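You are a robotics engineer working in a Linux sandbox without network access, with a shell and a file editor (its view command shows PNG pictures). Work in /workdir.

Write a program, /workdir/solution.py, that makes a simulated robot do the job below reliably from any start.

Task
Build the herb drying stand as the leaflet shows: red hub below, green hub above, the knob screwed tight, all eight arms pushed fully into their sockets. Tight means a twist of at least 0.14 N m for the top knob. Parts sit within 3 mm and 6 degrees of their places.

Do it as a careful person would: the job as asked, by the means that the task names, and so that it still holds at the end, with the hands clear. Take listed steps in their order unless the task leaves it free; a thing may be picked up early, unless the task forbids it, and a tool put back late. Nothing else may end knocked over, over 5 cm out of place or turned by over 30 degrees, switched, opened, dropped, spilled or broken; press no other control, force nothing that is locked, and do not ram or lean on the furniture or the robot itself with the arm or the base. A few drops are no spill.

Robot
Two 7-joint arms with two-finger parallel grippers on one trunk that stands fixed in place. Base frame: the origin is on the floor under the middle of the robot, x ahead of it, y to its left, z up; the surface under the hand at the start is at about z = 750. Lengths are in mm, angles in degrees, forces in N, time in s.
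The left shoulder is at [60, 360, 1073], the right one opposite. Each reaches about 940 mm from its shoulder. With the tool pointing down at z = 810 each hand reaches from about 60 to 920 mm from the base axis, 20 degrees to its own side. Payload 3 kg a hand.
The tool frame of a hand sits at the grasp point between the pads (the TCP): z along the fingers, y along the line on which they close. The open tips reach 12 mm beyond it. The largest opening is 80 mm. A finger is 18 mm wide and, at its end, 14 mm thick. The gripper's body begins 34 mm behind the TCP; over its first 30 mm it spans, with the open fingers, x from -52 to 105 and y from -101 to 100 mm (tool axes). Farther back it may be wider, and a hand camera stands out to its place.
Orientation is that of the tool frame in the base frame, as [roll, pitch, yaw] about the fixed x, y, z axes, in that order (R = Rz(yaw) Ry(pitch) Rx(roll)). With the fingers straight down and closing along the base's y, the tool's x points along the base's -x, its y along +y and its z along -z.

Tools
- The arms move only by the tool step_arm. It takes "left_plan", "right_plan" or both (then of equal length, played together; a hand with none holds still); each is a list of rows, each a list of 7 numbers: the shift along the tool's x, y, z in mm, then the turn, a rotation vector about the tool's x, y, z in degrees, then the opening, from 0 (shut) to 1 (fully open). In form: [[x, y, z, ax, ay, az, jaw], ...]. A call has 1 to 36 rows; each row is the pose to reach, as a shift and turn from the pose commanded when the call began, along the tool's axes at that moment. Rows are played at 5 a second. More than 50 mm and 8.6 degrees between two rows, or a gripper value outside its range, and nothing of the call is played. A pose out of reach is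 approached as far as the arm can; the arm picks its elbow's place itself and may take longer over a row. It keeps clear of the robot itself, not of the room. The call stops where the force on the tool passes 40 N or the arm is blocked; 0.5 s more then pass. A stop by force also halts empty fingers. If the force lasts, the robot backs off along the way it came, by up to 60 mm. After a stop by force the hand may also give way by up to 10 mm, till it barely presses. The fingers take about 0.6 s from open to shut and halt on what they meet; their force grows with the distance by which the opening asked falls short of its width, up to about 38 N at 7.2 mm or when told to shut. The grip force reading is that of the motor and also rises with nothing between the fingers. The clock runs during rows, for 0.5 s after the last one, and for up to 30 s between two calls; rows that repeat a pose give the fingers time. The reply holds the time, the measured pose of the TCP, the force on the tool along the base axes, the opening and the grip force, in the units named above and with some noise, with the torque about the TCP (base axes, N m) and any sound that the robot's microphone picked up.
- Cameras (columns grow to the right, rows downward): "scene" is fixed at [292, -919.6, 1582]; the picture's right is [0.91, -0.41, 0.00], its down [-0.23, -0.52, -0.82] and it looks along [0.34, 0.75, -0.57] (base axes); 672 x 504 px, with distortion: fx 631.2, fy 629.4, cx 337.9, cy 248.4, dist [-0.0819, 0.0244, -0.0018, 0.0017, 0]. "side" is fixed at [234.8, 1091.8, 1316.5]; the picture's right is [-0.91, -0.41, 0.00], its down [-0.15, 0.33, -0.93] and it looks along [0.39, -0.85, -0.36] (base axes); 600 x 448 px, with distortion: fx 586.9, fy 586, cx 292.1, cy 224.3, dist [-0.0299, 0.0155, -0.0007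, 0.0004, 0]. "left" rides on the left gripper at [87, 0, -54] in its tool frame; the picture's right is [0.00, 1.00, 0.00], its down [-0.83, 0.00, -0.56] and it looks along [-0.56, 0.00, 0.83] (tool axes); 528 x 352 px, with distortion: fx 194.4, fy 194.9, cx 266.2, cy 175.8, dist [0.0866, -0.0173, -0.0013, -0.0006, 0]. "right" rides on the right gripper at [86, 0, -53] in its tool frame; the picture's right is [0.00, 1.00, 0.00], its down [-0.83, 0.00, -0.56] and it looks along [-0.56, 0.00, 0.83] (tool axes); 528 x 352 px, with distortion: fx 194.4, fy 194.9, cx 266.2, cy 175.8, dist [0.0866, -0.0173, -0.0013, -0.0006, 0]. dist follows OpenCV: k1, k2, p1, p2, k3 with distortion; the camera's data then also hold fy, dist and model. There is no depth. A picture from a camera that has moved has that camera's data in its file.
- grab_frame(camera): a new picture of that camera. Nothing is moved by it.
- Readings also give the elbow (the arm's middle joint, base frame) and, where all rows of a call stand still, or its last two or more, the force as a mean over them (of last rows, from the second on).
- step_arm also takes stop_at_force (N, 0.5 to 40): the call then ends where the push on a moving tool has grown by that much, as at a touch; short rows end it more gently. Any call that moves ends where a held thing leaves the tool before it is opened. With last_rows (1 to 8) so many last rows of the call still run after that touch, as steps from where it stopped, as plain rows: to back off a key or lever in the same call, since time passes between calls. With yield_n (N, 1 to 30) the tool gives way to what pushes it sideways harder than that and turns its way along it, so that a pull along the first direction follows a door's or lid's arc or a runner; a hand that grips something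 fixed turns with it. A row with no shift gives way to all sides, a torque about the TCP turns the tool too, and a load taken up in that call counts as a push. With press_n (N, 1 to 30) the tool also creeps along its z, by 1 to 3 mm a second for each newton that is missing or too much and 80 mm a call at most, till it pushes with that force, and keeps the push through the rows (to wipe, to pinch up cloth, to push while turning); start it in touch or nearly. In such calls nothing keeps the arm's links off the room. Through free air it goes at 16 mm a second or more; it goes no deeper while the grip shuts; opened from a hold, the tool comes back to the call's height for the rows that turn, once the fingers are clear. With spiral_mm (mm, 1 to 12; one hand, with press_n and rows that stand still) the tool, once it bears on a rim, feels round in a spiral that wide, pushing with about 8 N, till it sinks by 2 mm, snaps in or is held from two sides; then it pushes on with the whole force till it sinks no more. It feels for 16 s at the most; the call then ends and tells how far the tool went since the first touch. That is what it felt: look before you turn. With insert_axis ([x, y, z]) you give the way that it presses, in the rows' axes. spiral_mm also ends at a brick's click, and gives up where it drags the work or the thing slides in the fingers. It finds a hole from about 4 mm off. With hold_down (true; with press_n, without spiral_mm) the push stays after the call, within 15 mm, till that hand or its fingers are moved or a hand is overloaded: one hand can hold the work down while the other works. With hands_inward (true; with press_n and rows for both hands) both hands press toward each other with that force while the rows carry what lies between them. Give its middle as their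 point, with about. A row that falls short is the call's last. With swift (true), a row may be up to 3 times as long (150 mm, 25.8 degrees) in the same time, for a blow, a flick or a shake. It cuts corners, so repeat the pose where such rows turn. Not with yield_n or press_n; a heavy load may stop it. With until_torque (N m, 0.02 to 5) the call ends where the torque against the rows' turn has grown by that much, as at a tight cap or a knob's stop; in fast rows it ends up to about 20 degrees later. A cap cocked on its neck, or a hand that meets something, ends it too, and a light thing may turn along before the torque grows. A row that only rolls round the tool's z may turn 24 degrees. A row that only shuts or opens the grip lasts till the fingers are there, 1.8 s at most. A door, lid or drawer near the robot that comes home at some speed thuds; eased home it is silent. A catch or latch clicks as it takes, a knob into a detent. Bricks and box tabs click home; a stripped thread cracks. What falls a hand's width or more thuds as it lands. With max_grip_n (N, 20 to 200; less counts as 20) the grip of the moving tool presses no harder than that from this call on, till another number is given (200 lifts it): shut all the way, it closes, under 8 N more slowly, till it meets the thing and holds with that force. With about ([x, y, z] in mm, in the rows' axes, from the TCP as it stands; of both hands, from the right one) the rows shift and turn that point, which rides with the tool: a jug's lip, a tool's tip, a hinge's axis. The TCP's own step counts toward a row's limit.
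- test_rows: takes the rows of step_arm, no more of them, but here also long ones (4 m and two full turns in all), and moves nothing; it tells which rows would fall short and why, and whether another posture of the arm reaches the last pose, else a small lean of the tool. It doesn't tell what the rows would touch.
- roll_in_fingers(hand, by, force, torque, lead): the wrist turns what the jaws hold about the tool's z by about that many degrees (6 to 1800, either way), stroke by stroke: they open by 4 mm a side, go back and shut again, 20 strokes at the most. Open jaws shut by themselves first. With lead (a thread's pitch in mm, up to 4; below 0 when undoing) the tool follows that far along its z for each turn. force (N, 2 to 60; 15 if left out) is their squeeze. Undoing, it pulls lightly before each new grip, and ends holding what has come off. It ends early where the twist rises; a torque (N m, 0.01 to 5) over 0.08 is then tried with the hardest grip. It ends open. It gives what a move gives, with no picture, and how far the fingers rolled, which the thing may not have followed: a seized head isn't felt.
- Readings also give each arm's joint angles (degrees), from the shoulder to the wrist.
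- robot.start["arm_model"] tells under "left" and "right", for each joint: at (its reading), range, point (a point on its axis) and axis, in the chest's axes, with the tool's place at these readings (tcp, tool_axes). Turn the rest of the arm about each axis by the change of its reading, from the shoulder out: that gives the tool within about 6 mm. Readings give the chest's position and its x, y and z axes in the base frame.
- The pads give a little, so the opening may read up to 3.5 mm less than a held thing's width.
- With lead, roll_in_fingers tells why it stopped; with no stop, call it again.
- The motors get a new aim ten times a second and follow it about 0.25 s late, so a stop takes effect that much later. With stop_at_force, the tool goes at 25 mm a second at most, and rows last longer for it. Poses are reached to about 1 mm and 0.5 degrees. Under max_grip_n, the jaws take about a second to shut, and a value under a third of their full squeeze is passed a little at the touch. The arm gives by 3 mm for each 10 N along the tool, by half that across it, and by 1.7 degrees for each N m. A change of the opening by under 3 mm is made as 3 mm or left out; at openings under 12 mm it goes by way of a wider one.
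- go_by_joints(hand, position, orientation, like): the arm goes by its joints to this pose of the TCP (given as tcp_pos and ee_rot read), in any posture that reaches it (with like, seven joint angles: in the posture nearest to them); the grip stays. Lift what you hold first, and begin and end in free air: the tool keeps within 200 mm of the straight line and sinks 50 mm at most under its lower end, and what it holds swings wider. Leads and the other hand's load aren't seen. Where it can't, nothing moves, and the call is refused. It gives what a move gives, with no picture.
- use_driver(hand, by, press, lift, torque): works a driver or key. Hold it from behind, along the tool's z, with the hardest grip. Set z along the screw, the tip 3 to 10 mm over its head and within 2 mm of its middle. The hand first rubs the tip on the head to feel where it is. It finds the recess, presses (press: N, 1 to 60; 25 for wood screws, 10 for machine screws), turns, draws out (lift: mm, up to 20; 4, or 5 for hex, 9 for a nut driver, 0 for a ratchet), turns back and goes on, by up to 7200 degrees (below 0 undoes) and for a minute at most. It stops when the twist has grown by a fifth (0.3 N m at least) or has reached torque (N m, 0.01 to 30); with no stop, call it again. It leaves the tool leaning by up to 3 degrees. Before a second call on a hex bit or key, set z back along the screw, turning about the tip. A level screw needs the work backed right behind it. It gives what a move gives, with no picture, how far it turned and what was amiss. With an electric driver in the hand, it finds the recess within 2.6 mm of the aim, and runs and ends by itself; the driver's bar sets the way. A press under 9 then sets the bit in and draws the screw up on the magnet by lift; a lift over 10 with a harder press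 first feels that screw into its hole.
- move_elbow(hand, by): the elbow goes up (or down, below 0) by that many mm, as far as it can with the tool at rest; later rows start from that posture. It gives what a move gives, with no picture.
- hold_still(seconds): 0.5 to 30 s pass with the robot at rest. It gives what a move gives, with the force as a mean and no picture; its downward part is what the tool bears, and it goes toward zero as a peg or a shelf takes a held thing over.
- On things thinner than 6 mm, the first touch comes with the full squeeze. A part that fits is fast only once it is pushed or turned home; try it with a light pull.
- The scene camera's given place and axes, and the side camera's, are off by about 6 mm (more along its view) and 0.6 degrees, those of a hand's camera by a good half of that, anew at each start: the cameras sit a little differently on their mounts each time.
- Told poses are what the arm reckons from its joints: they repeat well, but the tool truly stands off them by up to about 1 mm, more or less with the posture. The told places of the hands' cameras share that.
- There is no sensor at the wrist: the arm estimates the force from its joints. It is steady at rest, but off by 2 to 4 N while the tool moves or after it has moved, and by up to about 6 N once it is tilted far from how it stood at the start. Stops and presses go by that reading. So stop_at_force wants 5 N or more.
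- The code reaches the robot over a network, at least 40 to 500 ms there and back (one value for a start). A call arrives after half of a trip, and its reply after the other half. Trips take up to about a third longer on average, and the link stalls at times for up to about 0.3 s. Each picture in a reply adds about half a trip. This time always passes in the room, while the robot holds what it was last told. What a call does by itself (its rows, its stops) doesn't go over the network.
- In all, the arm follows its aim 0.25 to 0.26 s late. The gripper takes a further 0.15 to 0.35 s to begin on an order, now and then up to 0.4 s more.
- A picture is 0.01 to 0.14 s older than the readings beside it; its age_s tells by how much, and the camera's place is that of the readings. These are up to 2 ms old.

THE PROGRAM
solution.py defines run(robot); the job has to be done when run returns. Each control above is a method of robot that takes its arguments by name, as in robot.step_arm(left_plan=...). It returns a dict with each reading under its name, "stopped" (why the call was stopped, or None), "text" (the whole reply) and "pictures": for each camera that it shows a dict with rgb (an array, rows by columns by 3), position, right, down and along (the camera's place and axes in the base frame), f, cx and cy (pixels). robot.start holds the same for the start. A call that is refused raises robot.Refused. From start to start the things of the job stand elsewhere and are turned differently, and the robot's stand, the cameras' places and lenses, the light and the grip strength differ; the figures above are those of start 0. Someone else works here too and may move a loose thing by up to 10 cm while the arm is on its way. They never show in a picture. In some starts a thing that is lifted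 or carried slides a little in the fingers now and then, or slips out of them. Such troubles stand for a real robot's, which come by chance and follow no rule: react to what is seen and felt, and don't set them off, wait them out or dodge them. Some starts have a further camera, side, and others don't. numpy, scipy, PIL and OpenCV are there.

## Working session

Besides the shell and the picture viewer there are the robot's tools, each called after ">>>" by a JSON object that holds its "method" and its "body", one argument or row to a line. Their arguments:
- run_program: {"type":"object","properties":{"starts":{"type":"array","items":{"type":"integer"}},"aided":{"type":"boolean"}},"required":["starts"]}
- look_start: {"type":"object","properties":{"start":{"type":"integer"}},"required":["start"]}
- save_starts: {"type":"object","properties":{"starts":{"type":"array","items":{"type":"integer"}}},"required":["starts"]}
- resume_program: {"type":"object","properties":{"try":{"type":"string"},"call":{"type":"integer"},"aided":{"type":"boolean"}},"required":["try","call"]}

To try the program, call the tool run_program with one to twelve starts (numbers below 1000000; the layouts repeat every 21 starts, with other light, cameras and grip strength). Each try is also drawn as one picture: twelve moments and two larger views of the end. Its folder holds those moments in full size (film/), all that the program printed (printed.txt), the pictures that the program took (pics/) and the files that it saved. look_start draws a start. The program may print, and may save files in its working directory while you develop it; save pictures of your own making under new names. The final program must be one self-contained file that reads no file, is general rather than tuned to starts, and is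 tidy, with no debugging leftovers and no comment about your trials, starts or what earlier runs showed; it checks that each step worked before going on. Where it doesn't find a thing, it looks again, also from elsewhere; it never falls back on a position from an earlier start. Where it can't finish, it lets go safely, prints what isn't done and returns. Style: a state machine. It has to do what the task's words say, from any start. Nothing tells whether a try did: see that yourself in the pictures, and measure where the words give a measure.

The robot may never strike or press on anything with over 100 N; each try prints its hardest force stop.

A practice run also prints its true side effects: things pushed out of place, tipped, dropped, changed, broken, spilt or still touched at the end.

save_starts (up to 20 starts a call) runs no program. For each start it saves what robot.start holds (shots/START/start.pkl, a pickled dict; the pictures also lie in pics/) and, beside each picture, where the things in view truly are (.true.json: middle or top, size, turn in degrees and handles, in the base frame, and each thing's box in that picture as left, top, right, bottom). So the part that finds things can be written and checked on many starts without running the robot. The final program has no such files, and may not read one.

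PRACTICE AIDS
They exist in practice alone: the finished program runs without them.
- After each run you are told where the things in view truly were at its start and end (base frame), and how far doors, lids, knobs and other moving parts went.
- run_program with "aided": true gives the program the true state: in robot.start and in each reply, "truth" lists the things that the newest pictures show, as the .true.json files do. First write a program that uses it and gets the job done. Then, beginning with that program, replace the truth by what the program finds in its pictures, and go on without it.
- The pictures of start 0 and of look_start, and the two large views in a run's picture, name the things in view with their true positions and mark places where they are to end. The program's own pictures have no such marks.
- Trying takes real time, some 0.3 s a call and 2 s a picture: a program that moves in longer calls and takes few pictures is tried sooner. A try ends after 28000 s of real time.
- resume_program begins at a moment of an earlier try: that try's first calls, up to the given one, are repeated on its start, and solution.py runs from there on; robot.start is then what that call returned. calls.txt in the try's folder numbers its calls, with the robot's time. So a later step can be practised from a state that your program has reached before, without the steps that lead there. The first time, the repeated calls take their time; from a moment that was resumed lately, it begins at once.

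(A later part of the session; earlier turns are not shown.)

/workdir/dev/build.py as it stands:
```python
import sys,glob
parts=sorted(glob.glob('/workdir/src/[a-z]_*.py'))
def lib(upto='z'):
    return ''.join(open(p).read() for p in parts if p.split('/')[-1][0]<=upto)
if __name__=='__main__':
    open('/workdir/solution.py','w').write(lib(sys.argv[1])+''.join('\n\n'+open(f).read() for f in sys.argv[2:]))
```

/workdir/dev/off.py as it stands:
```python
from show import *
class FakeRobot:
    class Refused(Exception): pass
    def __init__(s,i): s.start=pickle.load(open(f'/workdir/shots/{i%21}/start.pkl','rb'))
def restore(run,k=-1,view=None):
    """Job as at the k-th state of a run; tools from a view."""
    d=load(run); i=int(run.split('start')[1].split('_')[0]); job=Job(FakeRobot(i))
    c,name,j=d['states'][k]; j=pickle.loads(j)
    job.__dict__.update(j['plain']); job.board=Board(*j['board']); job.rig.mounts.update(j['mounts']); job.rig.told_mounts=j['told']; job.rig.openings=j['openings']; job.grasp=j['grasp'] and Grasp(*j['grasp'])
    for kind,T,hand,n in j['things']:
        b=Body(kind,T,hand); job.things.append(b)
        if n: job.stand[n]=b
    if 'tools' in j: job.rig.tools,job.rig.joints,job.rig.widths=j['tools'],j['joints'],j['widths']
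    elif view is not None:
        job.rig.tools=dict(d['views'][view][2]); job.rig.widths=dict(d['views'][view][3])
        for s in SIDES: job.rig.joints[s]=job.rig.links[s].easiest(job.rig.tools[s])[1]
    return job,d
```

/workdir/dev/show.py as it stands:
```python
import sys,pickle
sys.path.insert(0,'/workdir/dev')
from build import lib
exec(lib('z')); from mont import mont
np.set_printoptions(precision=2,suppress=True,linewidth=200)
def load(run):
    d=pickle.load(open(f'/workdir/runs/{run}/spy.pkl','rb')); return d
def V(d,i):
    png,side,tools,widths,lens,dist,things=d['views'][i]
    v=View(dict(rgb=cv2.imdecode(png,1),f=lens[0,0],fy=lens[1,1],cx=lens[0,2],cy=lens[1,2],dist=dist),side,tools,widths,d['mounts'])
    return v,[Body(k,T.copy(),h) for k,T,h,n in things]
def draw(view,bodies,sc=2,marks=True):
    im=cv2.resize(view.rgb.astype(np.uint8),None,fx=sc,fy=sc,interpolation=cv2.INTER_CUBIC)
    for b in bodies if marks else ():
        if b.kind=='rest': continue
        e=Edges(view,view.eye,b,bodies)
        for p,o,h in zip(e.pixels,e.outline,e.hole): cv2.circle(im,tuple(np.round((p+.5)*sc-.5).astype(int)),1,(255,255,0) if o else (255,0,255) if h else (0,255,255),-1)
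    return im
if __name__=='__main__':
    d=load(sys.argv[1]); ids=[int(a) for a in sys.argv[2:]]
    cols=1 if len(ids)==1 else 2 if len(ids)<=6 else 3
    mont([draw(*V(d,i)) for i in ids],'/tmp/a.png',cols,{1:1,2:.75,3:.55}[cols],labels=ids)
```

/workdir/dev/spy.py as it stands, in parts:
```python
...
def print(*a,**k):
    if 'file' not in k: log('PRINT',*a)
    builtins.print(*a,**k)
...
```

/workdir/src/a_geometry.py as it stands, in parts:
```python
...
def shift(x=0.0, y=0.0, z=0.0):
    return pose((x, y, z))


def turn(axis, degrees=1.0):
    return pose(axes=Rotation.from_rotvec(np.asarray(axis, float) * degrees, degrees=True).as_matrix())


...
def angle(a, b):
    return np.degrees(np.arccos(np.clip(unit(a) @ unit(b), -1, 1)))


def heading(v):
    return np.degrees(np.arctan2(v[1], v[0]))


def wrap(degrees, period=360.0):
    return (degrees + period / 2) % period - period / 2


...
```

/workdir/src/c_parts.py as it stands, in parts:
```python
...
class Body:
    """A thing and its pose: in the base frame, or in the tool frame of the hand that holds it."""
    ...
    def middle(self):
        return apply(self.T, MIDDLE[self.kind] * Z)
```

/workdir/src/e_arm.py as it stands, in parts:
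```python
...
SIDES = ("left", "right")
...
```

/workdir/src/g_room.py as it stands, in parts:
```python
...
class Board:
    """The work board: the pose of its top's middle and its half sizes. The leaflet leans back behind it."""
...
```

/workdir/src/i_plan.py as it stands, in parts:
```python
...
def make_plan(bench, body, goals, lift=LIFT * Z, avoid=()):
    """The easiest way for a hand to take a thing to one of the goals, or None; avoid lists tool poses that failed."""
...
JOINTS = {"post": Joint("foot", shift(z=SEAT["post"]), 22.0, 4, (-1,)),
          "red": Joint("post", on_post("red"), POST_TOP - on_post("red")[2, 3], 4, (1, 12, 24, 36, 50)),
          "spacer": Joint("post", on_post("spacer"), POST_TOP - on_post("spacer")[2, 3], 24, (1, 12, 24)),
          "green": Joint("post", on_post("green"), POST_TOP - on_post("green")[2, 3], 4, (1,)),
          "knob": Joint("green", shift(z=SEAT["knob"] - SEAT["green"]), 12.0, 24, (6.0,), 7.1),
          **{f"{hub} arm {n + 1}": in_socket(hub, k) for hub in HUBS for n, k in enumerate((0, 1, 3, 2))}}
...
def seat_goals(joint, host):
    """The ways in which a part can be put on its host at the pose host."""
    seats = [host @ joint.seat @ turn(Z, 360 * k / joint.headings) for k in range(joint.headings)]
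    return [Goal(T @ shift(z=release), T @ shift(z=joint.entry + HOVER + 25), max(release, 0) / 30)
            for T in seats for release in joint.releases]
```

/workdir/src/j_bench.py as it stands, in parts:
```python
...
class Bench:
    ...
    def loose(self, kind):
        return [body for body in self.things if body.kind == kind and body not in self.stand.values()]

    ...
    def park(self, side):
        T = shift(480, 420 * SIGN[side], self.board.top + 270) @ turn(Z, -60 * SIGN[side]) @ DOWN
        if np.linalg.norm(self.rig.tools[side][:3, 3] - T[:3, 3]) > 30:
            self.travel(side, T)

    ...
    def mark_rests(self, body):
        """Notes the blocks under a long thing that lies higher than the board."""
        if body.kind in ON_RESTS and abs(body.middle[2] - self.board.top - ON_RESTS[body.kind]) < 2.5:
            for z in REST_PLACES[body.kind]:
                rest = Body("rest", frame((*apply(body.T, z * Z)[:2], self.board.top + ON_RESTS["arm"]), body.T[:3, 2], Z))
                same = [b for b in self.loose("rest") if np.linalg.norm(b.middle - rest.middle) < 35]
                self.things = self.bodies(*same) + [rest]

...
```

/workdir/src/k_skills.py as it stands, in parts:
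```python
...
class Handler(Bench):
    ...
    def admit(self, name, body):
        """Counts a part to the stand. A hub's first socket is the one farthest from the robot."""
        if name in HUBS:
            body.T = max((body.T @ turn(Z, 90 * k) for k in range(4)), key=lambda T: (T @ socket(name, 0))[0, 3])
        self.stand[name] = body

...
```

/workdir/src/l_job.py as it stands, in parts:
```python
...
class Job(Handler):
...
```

View /workdir/runs/026_start7/film.png

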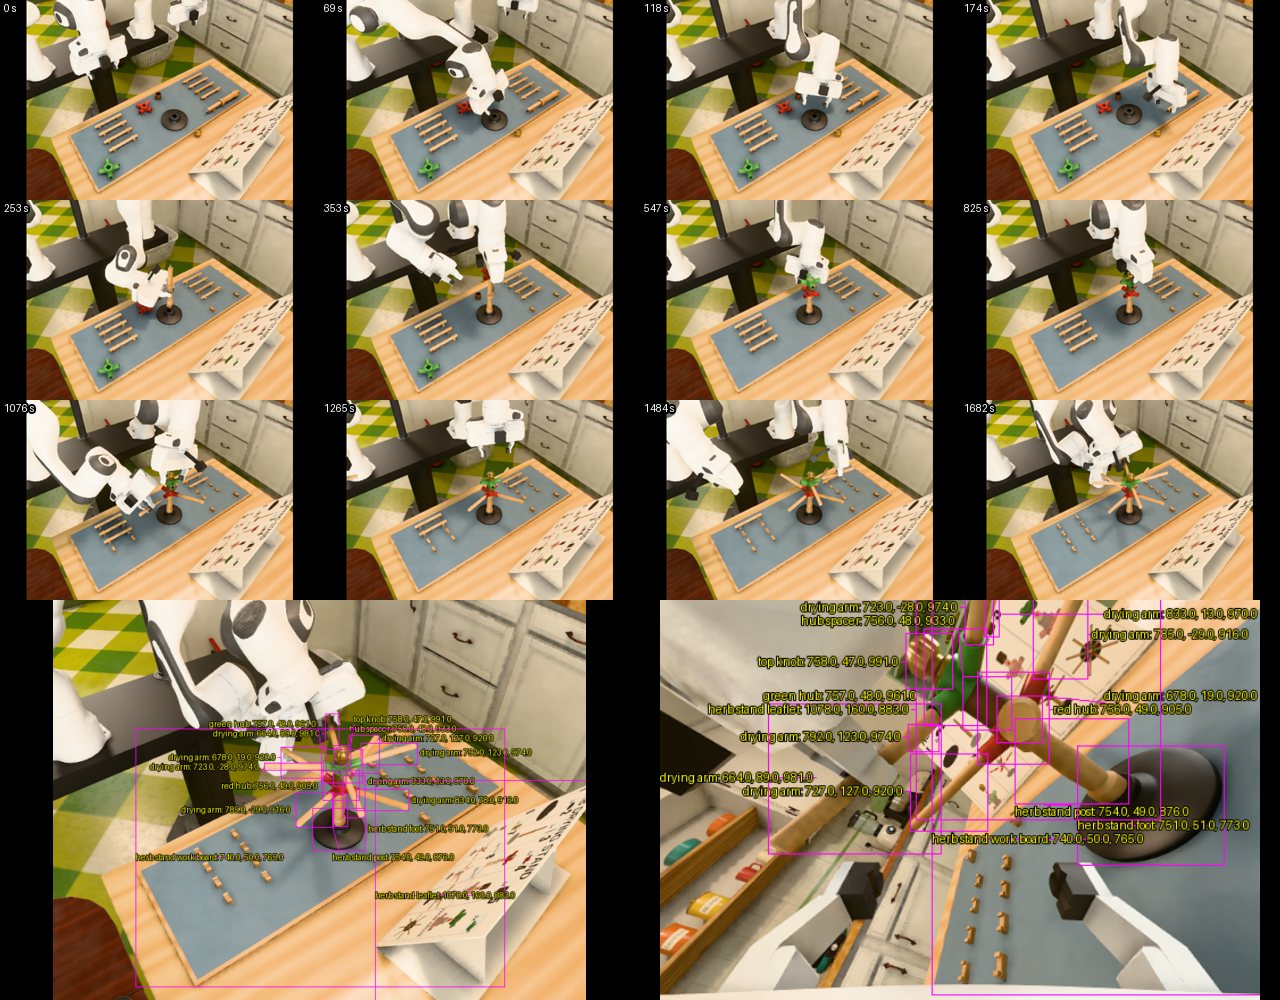

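```bash
cd /workdir; ls dev runs/026_start7 runs/026_start7/film; for s in 0 2 3 5 7 13; do grep -E "\]   fit" runs/026_start$s/log.txt | python3 -c "
import sys,re,collections,numpy as np
D=collections.defaultdict(list)
for l in sys.stdin:
    m=re.findall(r'(\w+) \[([0-9., ]+)\] \[([ 0-9]+)\] \[',l)
    if len(m)!=2: continue
    r=[]
    for k,a,b in m:
        a=np.array(eval('['+a+']')); b=np.array(b.split(),float); r.append((a*b).sum()/max(b.sum(),1))
    if len(a)>1: D[m[0][0],m[1][0]].append(r)
for k,v in D.items(): print(k,len(v),np.round(np.median(v,0),2),np.round(np.min(v,0),2),end=' | ')
print()
"; done
```

```text
dev:
base.py
build.py
col.py
ed.py
exp1.py
geo.py
geo1.py
kin0.py
m.py
mont.py
names.py
off.py
show.py
spy.py
t1.py
t2.py
t3.py
t4.py
t5.py
t6.py
t7.py
t8.py
t9.py
tab.py
x0.py
x1.py
x2.py
x3.py
x4.py
zoom.py

runs/026_start7:
calls.txt
film
film.png
log.txt
pics
printed.txt
solution.py
spy.pkl

runs/026_start7/film:
00_0s.png
01_69s.png
02_118s.png
03_174s.png
04_253s.png
05_353s.png
06_547s.png
07_825s.png
08_1076s.png
09_1265s.png
10_1484s.png
11_1682s.png
('foot', 'post') 5 [0.76 0.94] [0.62 0.91] | ('post', 'red') 5 [0.89 0.8 ] [0.86 0.78] | ('post', 'spacer') 5 [0.94 0.84] [0.88 0.8 ] | ('post', 'green') 5 [0.91 0.8 ] [0.86 0.74] | ('green', 'knob') 8 [0.83 0.85] [0.78 0.8 ] | ('red', 'arm') 15 [0.8  0.89] [0.06 0.36] | 
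('foot', 'post') 5 [0.82 0.95] [0.64 0.9 ] | ('post', 'red') 4 [0.96 0.83] [0.94 0.81] | ('post', 'spacer') 5 [0.95 0.85] [0.93 0.83] | ('post', 'green') 4 [0.93 0.92] [0.91 0.89] | ('green', 'knob') 4 [0.84 0.88] [0.83 0.88] | ('red', 'arm') 23 [0.83 0.91] [0.61 0.85] | ('green', 'arm') 14 [0.81 0.92] [0.21 0.88] | 
('foot', 'post') 5 [0.91 0.93] [0.81 0.91] | ('post', 'red') 5 [0.95 0.89] [0.93 0.87] | ('post', 'spacer') 5 [0.94 0.88] [0.92 0.86] | ('post', 'green') 5 [0.83 0.81] [0.63 0.79] | ('green', 'knob') 4 [0.79 0.94] [0.78 0.94] | ('red', 'arm') 12 [0.83 0.92] [0.42 0.85] | 
('foot', 'post') 5 [0.78 0.96] [0.64 0.95] | ('post', 'red') 4 [0.94 0.89] [0.93 0.83] | ('post', 'spacer') 5 [0.94 0.86] [0.89 0.82] | ('post', 'green') 6 [0.82 0.54] [0.68 0.34] | 
('foot', 'post') 5 [0.89 0.93] [0.88 0.92] | ('post', 'red') 4 [0.92 0.89] [0.92 0.81] | ('post', 'spacer') 5 [0.95 0.84] [0.92 0.63] | ('post', 'green') 5 [0.97 0.85] [0.95 0.82] | ('green', 'knob') 4 [0.89 0.86] [0.87 0.84] | ('red', 'arm') 25 [0.82 0.94] [0.63 0.87] | ('green', 'arm') 19 [0.88 0.93] [0.58 0.88] | 
('foot', 'post') 5 [0.79 0.95] [0.6  0.93] | ('post', 'red') 4 [0.94 0.84] [0.93 0.82] | ('post', 'spacer') 4 [0.95 0.88] [0.93 0.8 ] | ('post', 'green') 5 [0.92 0.85] [0.9  0.82] | ('green', 'knob') 4 [0.79 0.89] [0.77 0.87] | 
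```

```bash
cd /workdir; cat dev/t8.py; for s in 0 2 3 5 7 13; do grep -E "measure foot|located foot|plan foot" runs/026_start$s/log.txt | head -4 | cut -c1-160; python3 - <<E
import sys; sys.path.insert(0,'dev')
from off import *
d=load('026_start$s')
for c,name,j in d['states']:
    j=pickle.loads(j)
    st={n:T for k,T,h,n in j['things'] if n}
    if name in('gather','tighten') or (name=='fetch' and len(st) in(2,6)): print('  ',$s,name,{n:round(wrap(heading(T[:3,0])-20,90)+20,1) for n,T in st.items() if n in('foot','post','red','green')},st['foot'][:2,3])
E
done
```

```text
"""Offline: plan all eight arms for a layout, and predict the doubt."""
from off import *
import time
def fake_search(self,span): return np.zeros(len(self.points)),np.where(self.outline|self.hole,0.7,0.3)
Edges.search=fake_search
def look(rig,side):
    p=rig.robot.start['pictures'][side]
    return View(p,side,dict(rig.tools),dict(rig.widths),rig.mounts)
Rig.look=look
def put(job,side,T,q=None):
    rig=job.rig; rig.tools[side]=T; rig.joints[side]=rig.links[side].easiest(T,rig.joints[side],0.12)[1] if q is None else q
def follow(self,side,way,T): put(self,side,T,way[-1])
Bench.follow=follow
def grip(self,o,**k): self.openings.update(o); self.widths.update(o)
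Rig.grip=grip
def dump(job,tag):
    r=job.rig; pickle.dump((fy,[(b.kind,b.T,b.hand,next((n for n,x in job.stand.items() if x is b),None)) for b in job.things],r.tools,r.joints,r.widths),open(f'/tmp/d_{fy:.0f}_{tag.replace(" ","")}.pkl','wb'))
def undump(f):
    fy,things,tools,joints,widths=pickle.load(open(f,'rb')); job=Job(FakeRobot(0)); job.board=Board(shift(740,fy,759),(150,420)); r=job.rig; r.tools,r.joints,r.widths=tools,joints,widths
    for kind,T,hand,n in things:
        b=Body(kind,T,hand); job.things.append(b)
        if n: job.stand[n]=b
        if hand: job.held=b
    return job
def layout(fy):
    job=Job(FakeRobot(0)); job.board=Board(shift(740,fy,759),(150,420))
    foot=Body('foot',shift(790,fy,759)); job.things=[foot]
    for x in (632,678,724,770):
        for s in (1,-1):
            b=Body('arm',shift(x,fy+245*s,773)@turn(X,90)@shift(z=-65)); job.things.append(b); job.mark_rests(b)
    foot.T=make_plan(job,foot,job.foot_goals(foot),lift=0*Z).goal.T
    job.stand['foot']=foot
    for n in ('post','red','spacer','green','knob'):
        j=JOINTS[n]; b=Body(n,job.stand[j.host].T@j.seat); job.stand[n]=b; job.things.append(b)
    return job
if __name__=='__main__':
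  for fy in map(float,sys.argv[1:]):
    job=layout(fy); rig=job.rig; print('fy',fy,job.stand['foot'].T[:3,3],round(heading(job.stand['foot'].T[:3,0])))
    for s in SIDES: job.park(s)
    for hub in HUBS:
      names=sorted([n for n in JOINTS if JOINTS[n].host==hub and 'arm' in n],key=lambda n:-(job.stand[hub].T@JOINTS[n].seat)[0,3])
      for name in names:
        t=time.time(); joint=JOINTS[name]; seat=job.stand[hub].T@joint.seat
        goals=seat_goals(joint,job.stand[hub].T); choices=job.loose('arm')
        sides=[[b for b in choices if (b.middle[1]-fy)*SIGN[side]>0] for side in SIDES]
        plans=[(make_plan(job,body,goals),body) for group in sides for body in sorted(group,key=lambda b:-b.middle[0])[:1]]
        p,body=min(plans,key=lambda o:o[0].cost+2*ramp(-np.sign(o[1].middle[1]-fy)*seat[1,2],-.3,.3) if o[0] else np.inf)
        if p is None: print('  ',name,round(heading(seat[:3,2])),'NONE'); body.T=seat; job.stand[name]=body; continue
        G=p.grasp.T; cam=apply(G,[87,0,-54])
        txt=f'  {name:12s} b{heading(seat[:3,2]):4.0f} {p.side:5s} from{body.middle[:2].round()} c{p.cost:.1f} blind{blindness(G):.1f} lean{angle(-G[:3,2],Z):.0f} z{G[2,3]:.0f} {"in " if G[2,0]<0 else "out"} tilt{angle(-(p.T@G)[:3,2],Z):.0f}/{angle(-(p.goal.T@G)[:3,2],Z):.0f} {time.time()-t:.0f}s'
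        side,helper=p.side,OTHER[p.side]
        job.park(helper); body.T,body.hand,job.held,job.grasp=inverse(G),side,body,p.grasp; rig.widths[side]=11; 
        S=p.goal.T@shift(z=2)
        put(job,side,S@shift(z=joint.entry+8)@G)
        views=[rig.look(side)]; unsure,doubt=job.gauge(name,views); txt+=f' doubt {doubt:.2f}'
        visits=[p.goal.T@G,p.goal.T@G@shift(z=-APPROACH)]
        try:
          for _ in range(2):
            views.append(job.watch(helper,*job.side_view(name,unsure),(105,260),(job.stand[hub],body),visits))
            unsure,doubt=job.gauge(name,views); txt+=f' {doubt:.2f}'
            if doubt<0.25: break
        except Trouble as e: txt+=str(e); dump(job,name+'w')
        print(txt,flush=True)
        put(job,side,visits[1]); body.T,body.hand,job.held=seat,None,None; job.stand[name]=body; rig.widths[side]=30
        try: job.park(helper); job.park(side)
        except Trouble as e: print(e); dump(job,name+'p')
[ 218| 133.0|c36|v13]   measure foot [13] 0.96 [174] [-0.33 -0.74  0.65  0.22 -0.17 -0.06]
[ 218| 133.0|c36|v13]   located foot [789.47  49.52 769.65] [-0. -0.  1.]
[ 219| 133.0|c36|v13]   plan foot [789.47  49.52 769.65] left c0.2 w41.7 lean7 z32 tilt7/7 gc0.0
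[ 221| 138.4|c39|v14]   measure foot [13, 14] 0.93 [174 202] [ 0.42  0.25  0.26 -0.26 -0.2  -0.1 ]
   0 gather {'foot': np.float64(20.9)} [752.57  51.79]
   0 fetch {'foot': np.float64(22.8), 'post': np.float64(22.7)} [752.1   52.46]
   0 tighten {'foot': np.float64(23.1), 'red': np.float64(18.9), 'green': np.float64(20.1), 'post': np.float64(20.0)} [752.69  51.44]
   0 fetch {'foot': np.float64(24.6), 'red': np.float64(20.4), 'green': np.float64(21.6), 'post': np.float64(21.5)} [751.98  50.71]
[ 218| 153.0|c40|v13]   measure foot [13] 0.99 [194] [ 0.12 -0.79  0.2   0.56  0.08 -0.31]
[ 218| 153.0|c40|v13]   located foot [790.09 -51.14 769.2 ] [ 0.   -0.01  1.  ]
[ 219| 153.0|c40|v13]   plan foot [790.09 -51.14 769.2 ] right c0.2 w41.7 lean7 z32 tilt7/7 gc0.0
[ 221| 159.2|c43|v14]   measure foot [13, 14] 0.97 [194 208] [ 0.01  0.4   0.09  0.06 -0.36 -0.34]
   2 gather {'foot': np.float64(16.8)} [752.31 -49.38]
   2 fetch {'foot': np.float64(17.5), 'post': np.float64(17.6)} [752.   -49.05]
   2 tighten {'foot': np.float64(17.5), 'red': np.float64(16.8), 'green': np.float64(16.7), 'post': np.float64(16.2)} [752.   -49.05]
   2 fetch {'foot': np.float64(18.2), 'red': np.float64(17.5), 'green': np.float64(17.4), 'post': np.float64(16.9)} [753.45 -49.09]
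[ 216| 138.0|c42|v13]   measure foot [13] 1.00 [199] [-0.12 -0.36  0.51  0.52  0.53 -0.09]
[ 216| 138.0|c42|v13]   located foot [ 789.93 -101.05  769.51] [ 0.01 -0.01  1.  ]
[ 217| 138.0|c42|v13]   plan foot [ 789.93 -101.05  769.51] right c0.1 w41.7 lean7 z32 tilt7/7 gc0.0
[ 219| 142.0|c45|v14]   measure foot [13, 14] 0.96 [198 208] [ 0.    0.41  0.25  0.28 -0.32  0.09]
   3 gather {'foot': np.float64(19.4)} [751.06 -98.14]
   3 fetch {'foot': np.float64(19.2), 'post': np.float64(17.1)} [750.23 -97.88]
   3 tighten {'foot': np.float64(19.2), 'red': np.float64(15.8), 'green': np.float64(18.4), 'post': np.float64(18.3)} [750.23 -97.88]
   3 fetch {'foot': np.float64(17.7), 'red': np.float64(14.4), 'green': np.float64(17.0), 'post': np.float64(16.8)} [749.94 -98.33]
[ 206| 124.1|c38|v13]   measure foot [13] 1.00 [199] [ 0.51  1.43  0.75  0.56 -0.08  0.09]
[ 206| 124.1|c38|v13]   located foot [ 790.13 -149.    769.75] [-0.   -0.01  1.  ]
[ 207| 124.1|c38|v13]   plan foot [ 790.13 -149.    769.75] right c0.0 w41.7 lean0 z32 tilt1/1 gc0.0
[ 209| 128.6|c41|v14]   measure foot [13, 14] 0.98 [198 213] [-0.15  0.22  0.36  0.23 -0.06 -0.14]
   5 gather {'foot': np.float64(-9.0)} [ 749.41 -149.92]
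   5 fetch {'foot': np.float64(-9.2), 'post': np.float64(-8.7)} [ 749.04 -150.72]
[ 224| 144.8|c36|v13]   measure foot [13] 0.93 [174] [ 0.03  0.02  0.64  0.32 -0.38  0.18]
[ 224| 144.8|c36|v13]   located foot [790.    49.67 769.64] [-0.01 -0.01  1.  ]
[ 225| 144.8|c36|v13]   plan foot [790.    49.67 769.64] left c0.2 w41.7 lean7 z32 tilt7/7 gc0.0
[ 228| 151.4|c39|v14]   measure foot [13, 14] 0.85 [174 208] [ 0.07 -0.12  0.45 -0.39 -0.37 -0.18]
   7 gather {'foot': np.float64(19.8)} [751.1  51. ]
   7 fetch {'foot': np.float64(21.7), 'post': np.float64(21.1)} [749.44  52.27]
   7 tighten {'foot': np.float64(21.7), 'red': np.float64(20.8), 'green': np.float64(19.7), 'post': np.float64(20.3)} [749.44  52.27]
   7 fetch {'foot': np.float64(20.9), 'red': np.float64(20.0), 'green': np.float64(18.8), 'post': np.float64(19.5)} [751.21  50.47]
[ 216| 138.3|c37|v13]   measure foot [13] 1.00 [174] [ 0.21 -1.17  0.56 -0.15  0.42 -0.29]
[ 216| 138.3|c37|v13]   located foot [790.55  -1.49 769.56] [0.01 0.   1.  ]
[ 217| 138.3|c37|v13]   plan foot [790.55  -1.49 769.56] right c2.1 w41.7 lean14 z32 tilt14/14 gc1.7
[ 219| 144.6|c40|v14]   measure foot [13, 14] 0.91 [174 202] [ 0.13 -0.01  0.07  0.45 -0.56 -0.33]
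   13 gather {'foot': np.float64(16.5)} [755.07 -11.77]
   13 fetch {'foot': np.float64(16.4), 'post': np.float64(16.5)} [754.19 -11.56]
   13 tighten {'foot': np.float64(16.4), 'red': np.float64(15.8), 'green': np.float64(17.2), 'post': np.float64(15.5)} [754.19 -11.56]
   13 fetch {'foot': np.float64(13.6), 'red': np.float64(13.0), 'green': np.float64(14.4), 'post': np.float64(12.8)} [753.57 -11.74]
```

```bash
cd /workdir/dev; cat > t10.py <<'E'
from t8 import *
def lay(fy,x,y,yaw):
    job=Job(FakeRobot(0)); job.board=Board(shift(740,fy,759),(150,420))
    foot=Body('foot',shift(x,y,759)@turn(Z,yaw)); job.things=[foot]
    for x in (632,678,724,770):
        for s in (1,-1):
            b=Body('arm',shift(x,fy+245*s,773)@turn(X,90)@shift(z=-65)); job.things.append(b); job.mark_rests(b)
    job.stand['foot']=foot
    for n in ('post','red','spacer','green','knob'):
        j=JOINTS[n]; b=Body(n,job.stand[j.host].T@j.seat); job.things.append(b); job.admit(n,b)
    return job
if __name__=='__main__':
  for fy in map(float,sys.argv[1:]):
    for yaw in (-26,-20,-14,-8,8,12,16,20,24,28,34):
        job=lay(fy,752,fy,yaw); txt=f'fy{fy:5.0f} yaw{yaw:4d}'
        for s in SIDES: job.park(s)
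        for name in ('red arm 1','green arm 1'):
            joint=JOINTS[name]; goals=seat_goals(joint,job.stand[joint.host].T)
            plans=[make_plan(job,b,goals) for b in job.loose('arm') if b.middle[0]>760]
            p=min([p for p in plans if p],key=first,default=None)
            txt+=f' | {name} '+('NONE'+' '*26 if p is None else f'{p.side:5s} c{p.cost:4.1f} lean{angle(-p.grasp.T[:3,2],Z):3.0f} z{p.grasp.T[2,3]:.0f} t{angle(-(p.goal.T@p.grasp.T)[:3,2],Z):3.0f}')
        print(txt,flush=True)
E
export OMP_NUM_THREADS=1; (timeout 560 python3 t10.py 50 0 > /tmp/o1.txt 2>&1 &) ; timeout 560 python3 t10.py -50 -100 -150 > /tmp/o2.txt 2>&1; cat /tmp/o1.txt /tmp/o2.txt
```

```text
fy   50 yaw -26 | red arm 1 right c 1.1 lean 80 z71 t 59 | green arm 1 left  c 0.7 lean 80 z46 t 44
fy   50 yaw -20 | red arm 1 right c 1.9 lean 80 z58 t 73 | green arm 1 left  c 0.7 lean 80 z71 t 44
fy   50 yaw -14 | red arm 1 right c 4.4 lean 90 z57 t 76 | green arm 1 left  c 0.5 lean 80 z71 t 30
fy   50 yaw  -8 | red arm 1 right c 9.8 lean110 z84 t 69 | green arm 1 left  c 0.5 lean 80 z71 t 30
fy   50 yaw   8 | red arm 1 left  c 4.2 lean 90 z57 t 76 | green arm 1 right c 0.6 lean 80 z71 t 30
fy   50 yaw  12 | red arm 1 left  c 2.0 lean 80 z58 t 59 | green arm 1 right c 0.6 lean 80 z71 t 44
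fy   50 yaw  16 | red arm 1 left  c 1.4 lean 80 z58 t 73 | green arm 1 right c 0.7 lean 80 z46 t 44
fy   50 yaw  20 | red arm 1 left  c 0.9 lean 80 z71 t 59 | green arm 1 right c 0.8 lean 80 z46 t 44
fy   50 yaw  24 | red arm 1 left  c 0.8 lean 80 z71 t 59 | green arm 1 right c 0.9 lean 80 z46 t 59
fy   50 yaw  28 | red arm 1 left  c 0.8 lean 80 z71 t 59 | green arm 1 right c 1.3 lean 80 z46 t 59
fy   50 yaw  34 | red arm 1 left  c 0.9 lean 80 z71 t 59 | green arm 1 right c 3.2 lean 90 z45 t 47
fy    0 yaw -26 | red arm 1 right c 0.8 lean 80 z71 t 59 | green arm 1 left  c 0.8 lean 80 z46 t 44
fy    0 yaw -20 | red arm 1 right c 1.3 lean 80 z58 t 73 | green arm 1 left  c 0.7 lean 80 z58 t 44
fy    0 yaw -14 | red arm 1 right c 2.4 lean 80 z58 t 59 | green arm 1 left  c 0.7 lean 80 z71 t 44
fy    0 yaw  -8 | red arm 1 right c 4.5 lean 90 z57 t 76 | green arm 1 left  c 0.5 lean 80 z71 t 30
fy    0 yaw   8 | red arm 1 left  c 4.5 lean 90 z57 t 76 | green arm 1 right c 0.5 lean 80 z71 t 30
fy    0 yaw  12 | red arm 1 left  c 3.3 lean 80 z58 t 59 | green arm 1 right c 0.6 lean 80 z71 t 30
fy    0 yaw  16 | red arm 1 left  c 1.8 lean 80 z58 t 59 | green arm 1 right c 0.7 lean 80 z71 t 44
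fy    0 yaw  20 | red arm 1 left  c 1.3 lean 80 z58 t 73 | green arm 1 right c 0.7 lean 80 z58 t 44
fy    0 yaw  24 | red arm 1 left  c 0.9 lean 80 z71 t 59 | green arm 1 right c 0.7 lean 80 z46 t 44
fy    0 yaw  28 | red arm 1 left  c 0.9 lean 80 z71 t 59 | green arm 1 right c 0.9 lean 80 z46 t 59
fy    0 yaw  34 | red arm 1 left  c 0.9 lean 80 z71 t 59 | green arm 1 right c 1.7 lean 80 z46 t 59
fy  -50 yaw -26 | red arm 1 right c 0.8 lean 80 z71 t 59 | green arm 1 left  c 1.1 lean 80 z46 t 59
fy  -50 yaw -20 | red arm 1 right c 0.9 lean 80 z71 t 59 | green arm 1 left  c 0.8 lean 80 z46 t 44
fy  -50 yaw -14 | red arm 1 right c 1.8 lean 80 z58 t 59 | green arm 1 left  c 0.7 lean 80 z58 t 44
fy  -50 yaw  -8 | red arm 1 right c 4.2 lean 90 z57 t 76 | green arm 1 left  c 0.6 lean 80 z71 t 30
fy  -50 yaw   8 | red arm 1 left  c 9.8 lean110 z84 t 69 | green arm 1 right c 0.5 lean 80 z71 t 30
fy  -50 yaw  12 | red arm 1 left  c 4.7 lean 90 z57 t 76 | green arm 1 right c 0.5 lean 80 z71 t 30
fy  -50 yaw  16 | red arm 1 left  c 3.3 lean 80 z58 t 59 | green arm 1 right c 0.5 lean 80 z71 t 30
fy  -50 yaw  20 | red arm 1 left  c 1.9 lean 80 z58 t 59 | green arm 1 right c 0.7 lean 80 z71 t 44
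fy  -50 yaw  24 | red arm 1 left  c 1.3 lean 80 z71 t 59 | green arm 1 right c 0.7 lean 80 z46 t 44
fy  -50 yaw  28 | red arm 1 left  c 1.0 lean 80 z71 t 59 | green arm 1 right c 0.7 lean 80 z46 t 44
fy  -50 yaw  34 | red arm 1 left  c 0.9 lean 80 z71 t 59 | green arm 1 right c 1.1 lean 80 z46 t 44
fy -100 yaw -26 | red arm 1 right c 0.8 lean 80 z71 t 59 | green arm 1 left  c 2.1 lean 80 z46 t 59
fy -100 yaw -20 | red arm 1 right c 0.8 lean 80 z71 t 59 | green arm 1 left  c 1.1 lean 80 z46 t 59
fy -100 yaw -14 | red arm 1 right c 1.5 lean 80 z71 t 59 | green arm 1 left  c 0.8 lean 80 z46 t 44
fy -100 yaw  -8 | red arm 1 right c 2.8 lean 80 z58 t 59 | green arm 1 left  c 0.6 lean 80 z58 t 44
fy -100 yaw   8 | red arm 1 right c11.3 lean110 z84 t 69 | green arm 1 right c 0.5 lean 80 z71 t 30
fy -100 yaw  12 | red arm 1 right c11.9 lean110 z84 t 69 | green arm 1 right c 0.5 lean 80 z71 t 30
fy -100 yaw  16 | red arm 1 left  c 5.2 lean 90 z57 t 76 | green arm 1 right c 0.5 lean 80 z71 t 30
fy -100 yaw  20 | red arm 1 left  c 4.4 lean 90 z57 t 76 | green arm 1 right c 0.6 lean 80 z71 t 30
fy -100 yaw  24 | red arm 1 left  c 2.2 lean 80 z58 t 59 | green arm 1 right c 0.7 lean 80 z58 t 44
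fy -100 yaw  28 | red arm 1 left  c 1.5 lean 80 z71 t 59 | green arm 1 right c 0.7 lean 80 z46 t 44
fy -100 yaw  34 | red arm 1 left  c 1.0 lean 80 z71 t 59 | green arm 1 right c 0.8 lean 80 z46 t 44
fy -150 yaw -26 | red arm 1 right c 0.8 lean 80 z71 t 59 | green arm 1 left  c 5.5 lean 90 z45 t 76
fy -150 yaw -20 | red arm 1 right c 0.8 lean 80 z71 t 59 | green arm 1 left  c 2.5 lean 80 z46 t 59
fy -150 yaw -14 | red arm 1 right c 1.3 lean 80 z71 t 59 | green arm 1 left  c 1.2 lean 80 z46 t 59
fy -150 yaw  -8 | red arm 1 right c 2.4 lean 80 z58 t 59 | green arm 1 left  c 0.9 lean 80 z46 t 44
fy -150 yaw   8 | red arm 1 right c11.5 lean110 z84 t 69 | green arm 1 right c 0.5 lean 80 z71 t 30
fy -150 yaw  12 | red arm 1 right c11.9 lean110 z84 t 69 | green arm 1 right c 0.5 lean 80 z71 t 30
fy -150 yaw  16 | red arm 1 right c 9.7 lean110 z84 t 69 | green arm 1 right c 0.5 lean 80 z71 t 30
```

```bash
cd /workdir; awk '/== gather/{p=1} /== fetch post/{p=0} /== fetch green/{p=1} p' runs/026_start5/log.txt | cut -c1-230 | head -70; python3 dev/show.py 026_start5 60 61 62 63 64 66
```

```text
[ 214| 137.9|c48|v15] == gather post
[ 217| 137.9|c48|v15]   plan red [ 837.97 -302.16  771.62] right c2.2 w42.8 lean0 z17 tilt1/1 gc1.7
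[ 218| 137.9|c48|v15]   plan green [ 909.87 -446.75  765.42] right c5.2 w17.6 lean28 z16 tilt11/29 gc0.0
[ 377| 310.3|c165|v59] == fetch green
[ 383| 317.9|c170|v59]   vantage right n6 far138 rise72 head-88 lean6 3.1s
[ 385| 322.1|c173|v60]   measure green [60] 0.29 [268] [ 0.94  4.16 -2.84  1.96 -6.5  -5.34]
[ 390| 322.1|c173|v60]   located green [ 908.54 -439.88  768.47] [0.28 0.01 0.96]
[ 391| 322.1|c173|v60]   plan green [ 908.54 -439.88  768.47] right c2.8 w17.6 lean28 z16 tilt12/28 gc0.0
[ 396| 333.7|c177|v61]   measure green [60, 61] 0.84 [274 207] [0.45 0.35 0.13 0.43 0.5  0.16]
[ 399| 338.8|c180|v61]   took 17.4 26.4
[ 401| 341.3|c182|v62]   measure green [62] 0.62 [111] [ 0.21  0.31 -0.27 -0.78  0.66  0.24]
[ 401| 341.3|c182|v62] == put_in green
[ 406| 345.6|c185|v63]   measure green [63] 0.79 [77] [-0.02  0.1  -0.01 -0.13  0.36  0.73]
[ 406| 345.6|c185|v63]   fit [63] post [0.94] [115] [ 0.86  0.88 -0.28  0.59  0.08  0.76] green [0.62] [111] [-0.27 -0.08 -0.1   0.26 -0.36 -0.43]
[ 406| 345.6|c185|v63]   gauge doubt 1.349
[ 408| 347.6|c187|v64]   fit [64] post [0.94] [107] [-0.09  0.27 -0.39  0.56  0.43  0.39] green [0.67] [111] [-0.03  0.16 -0.    0.2  -0.11 -0.03]
[ 408| 347.6|c187|v64]   gauge doubt 1.486
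[ 415| 347.6|c187|v64]   vantage left n6 far176 rise20 head123 lean53 6.6s
[ 420| 354.7|c190|v65]   fit [64, 65] post [0.94, 0.2] [107  37] [-0.26  0.4  -0.51  0.21  0.17  0.02] green [0.69, 0.72] [111 188] [ 1.07 -0.11 -0.28 -0.05  0.01 -0.1 ]
[ 420| 354.7|c190|v65]   gauge doubt 0.552
[ 423| 354.7|c190|v65]   vantage left n6 far166 rise11 head120 lean54 3.0s
[ 426| 359.0|c192|v66]   fit [64, 65, 66] post [0.94, 0.23, 0.56] [107  37  93] [-1.32  1.45 -0.01  0.25  0.22 -0.1 ] green [0.67, 0.74, 0.65] [109 187 119] [-0.03 -0.11  0.22  0.05 -0.15 -0.14]
[ 426| 359.0|c192|v66]   gauge doubt 0.383
[ 429| 360.6|c195|v68]   fit [65, 67, 68] post [0.26, 0.58, 0.95] [ 37  93 107] [ 0.01  0.14  0.06 -0.12 -0.16  0.49] green [0.74, 0.72, 0.68] [186 128 109] [ 0.2  -0.09 -0.08 -0.12  0.05 -0.04]
[ 429| 360.6|c195|v68]   gauge doubt 0.436
[ 433| 364.2|c198|v70]   fit [69, 70] post [0.9, 0.9] [80 88] [ 0.91 -0.86 -0.58  0.77 -0.38  0.7 ] green [0.3, 0.42] [189 103] [-1.09  0.03  1.84 -0.21 -4.45 -1.37]
[ 433| 364.2|c198|v70]   height 21.0 F [ 1.3 -0.2 -0.9]
[ 435| 364.2|c199|v70]   STOP step_arm stopped in row 6 (right hand): the force on the tool changed by as much as was asked; the commanded pose now lies on the row's line, as far along as the tool got [array([ 0.7, -0.7, -1.8]), a
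[ 436| 366.5|c201|v72]   fit [71, 72] post [0.93, 0.92] [76 81] [ 0.53 -1.11 -0.45  0.48 -0.01 -0.  ] green [0.34, 0.46] [186 102] [-0.44  0.06  1.4  -1.28 -5.9  -0.01]
[ 436| 366.5|c201|v72]   height 16.6 F [ 1.4 -0.9  0.5]
[ 436| 366.5|c201|v72] PRINT put_in: the green stays 15.6 mm short
[ 436| 366.5|c201|v72] == recover green
[ 445| 373.1|c204|v72]   vantage left n6 far205 rise63 head117 lean41 2.8s
[ 449| 377.9|c206|v73]   measure foot [73] 0.81 [508] [-0.26 -1.04  0.43  0.27 -0.24  0.52]
[ 449| 377.9|c206|v73]   measure post [73] 0.86 [364] [ 0.35 -1.71  0.25 -0.78 -0.13  0.42]
[ 449| 377.9|c206|v73]   measure foot [73] 1.00 [142] [ 0.23 -0.41  0.07 -0.12  0.1   0.  ]
[ 452| 377.9|c206|v73]   vantage left n6 far210 rise44 head-179 lean52 3.2s
[ 459| 386.0|c210|v74]   measure foot [73, 74] 0.90 [528 524] [0.13 0.42 0.26 0.08 0.13 0.09]
[ 460| 386.0|c210|v74]   measure post [73, 74] 0.89 [385 359] [ 0.49 -0.37 -0.05 -0.12 -0.22  0.06]
[ 460| 386.0|c210|v74]   measure foot [73, 74] 1.00 [142 166] [-0.02 -0.27  0.11  0.02 -0.39  0.  ]
[ 461| 386.0|c210|v74]   vantage left n6 far214 rise74 head-104 lean22 1.4s
[ 467| 391.7|c212|v75]   measure foot [73, 74, 75] 0.90 [528 525 443] [-0.02  0.06  0.04 -0.02  0.    0.07]
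[ 468| 391.7|c212|v75]   measure post [73, 74, 75] 0.88 [386 359 330] [ 0.21 -0.02 -0.13  0.01 -0.09  0.02]
[ 468| 391.7|c212|v75]   measure foot [73, 74, 75] 1.00 [142 166 112] [ 0.09 -0.09 -0.03 -0.01 -0.4   0.  ]
[ 468| 391.7|c212|v75]   in joint spacer 0.93 0.2
[ 468| 391.7|c212|v75] == put_in green
[ 477| 401.9|c218|v76]   measure green [76] 0.33 [116] [-0.58 -0.43 -1.05 -0.21 -2.32  1.41]
[ 481| 401.9|c218|v76]   measure green [76] 0.50 [131] [-0.38 -1.96 -2.27 -0.54 -2.29 -4.31]
[ 481| 401.9|c218|v76] PRINT put_in: the green is not clearly seen in the fingers
[ 481| 401.9|c218|v76] == recover green
[ 488| 406.6|c219|v76]   vantage left n6 far209 rise64 head104 lean36 3.6s
[ 492| 413.2|c222|v77]   measure foot [77] 0.92 [502] [-0.03  0.13  0.36 -0.12 -0.1  -0.16]
[ 493| 413.2|c222|v77]   measure post [77] 0.89 [360] [-0.26 -0.01  0.16 -0.01  0.12 -0.02]
[ 493| 413.2|c222|v77]   measure foot [77] 1.00 [142] [ 0.1  -0.28 -0.06 -0.01 -0.3   0.  ]
[ 494| 413.2|c222|v77]   vantage left n6 far193 rise52 head-133 lean51 1.3s
[ 498| 418.1|c225|v78]   measure foot [77, 78] 0.92 [502 540] [-0.24 -0.31 -0.14  0.02  0.04  0.07]
[ 498| 418.1|c225|v78]   measure post [77, 78] 0.90 [360 379] [-0.17 -0.23 -0.21 -0.07  0.06 -0.05]
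[ 498| 418.1|c225|v78]   measure foot [77, 78] 1.00 [142 160] [-0.12 -0.11 -0.19  0.15 -0.46 -0.01]
[ 502| 418.1|c225|v78]   vantage left n6 far222 rise37 head149 lean39 3.5s
[ 509| 426.3|c228|v79]   measure foot [77, 78, 79] 0.90 [502 539 543] [-0.06  0.37  0.3   0.09 -0.03 -0.01]
[ 509| 426.3|c228|v79]   measure post [77, 78, 79] 0.89 [360 379 375] [ 0.25  0.06 -0.02  0.03 -0.1   0.  ]
[ 509| 426.3|c228|v79]   measure foot [77, 78, 79] 0.94 [142 160 168] [ 0.16 -0.2  -0.15  0.01 -0.53 -0.01]
[ 510| 426.3|c228|v79]   in joint spacer 0.9 -0.5
[ 510| 426.3|c228|v79] == put_in green
[ 517| 435.7|c233|v80]   measure green [80] 0.55 [118] [-0.81  0.5   1.3   1.75  0.22 -0.23]
[ 517| 435.7|c233|v80]   fit [80] post [0.96] [120] [ 0.81 -0.65 -0.05  0.29  0.18 -0.36] green [0.57] [113] [-0.7   0.3   0.73  0.3  -0.29  0.04]
[ 517| 435.7|c233|v80]   gauge doubt 1.37
[ 520| 438.4|c235|v81]   fit [81] post [0.95] [119] [ 0.34 -0.14 -0.4   0.18  0.11  0.03] green [0.51] [117] [ 0.24  0.2  -0.07 -0.2  -0.08  0.64]
[ 520| 438.4|c235|v81]   measure green [81] 0.56 [114] [-0.32 -0.13 -0.16 -0.16  0.4  -0.04]
[ 521| 438.4|c235|v81]   fit [81] post [0.95] [119] [ 0.39 -0.1  -0.39  0.18  0.12  0.04] green [0.54] [115] [-0.32 -0.09 -0.3  -0.22  0.45 -0.06]
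```

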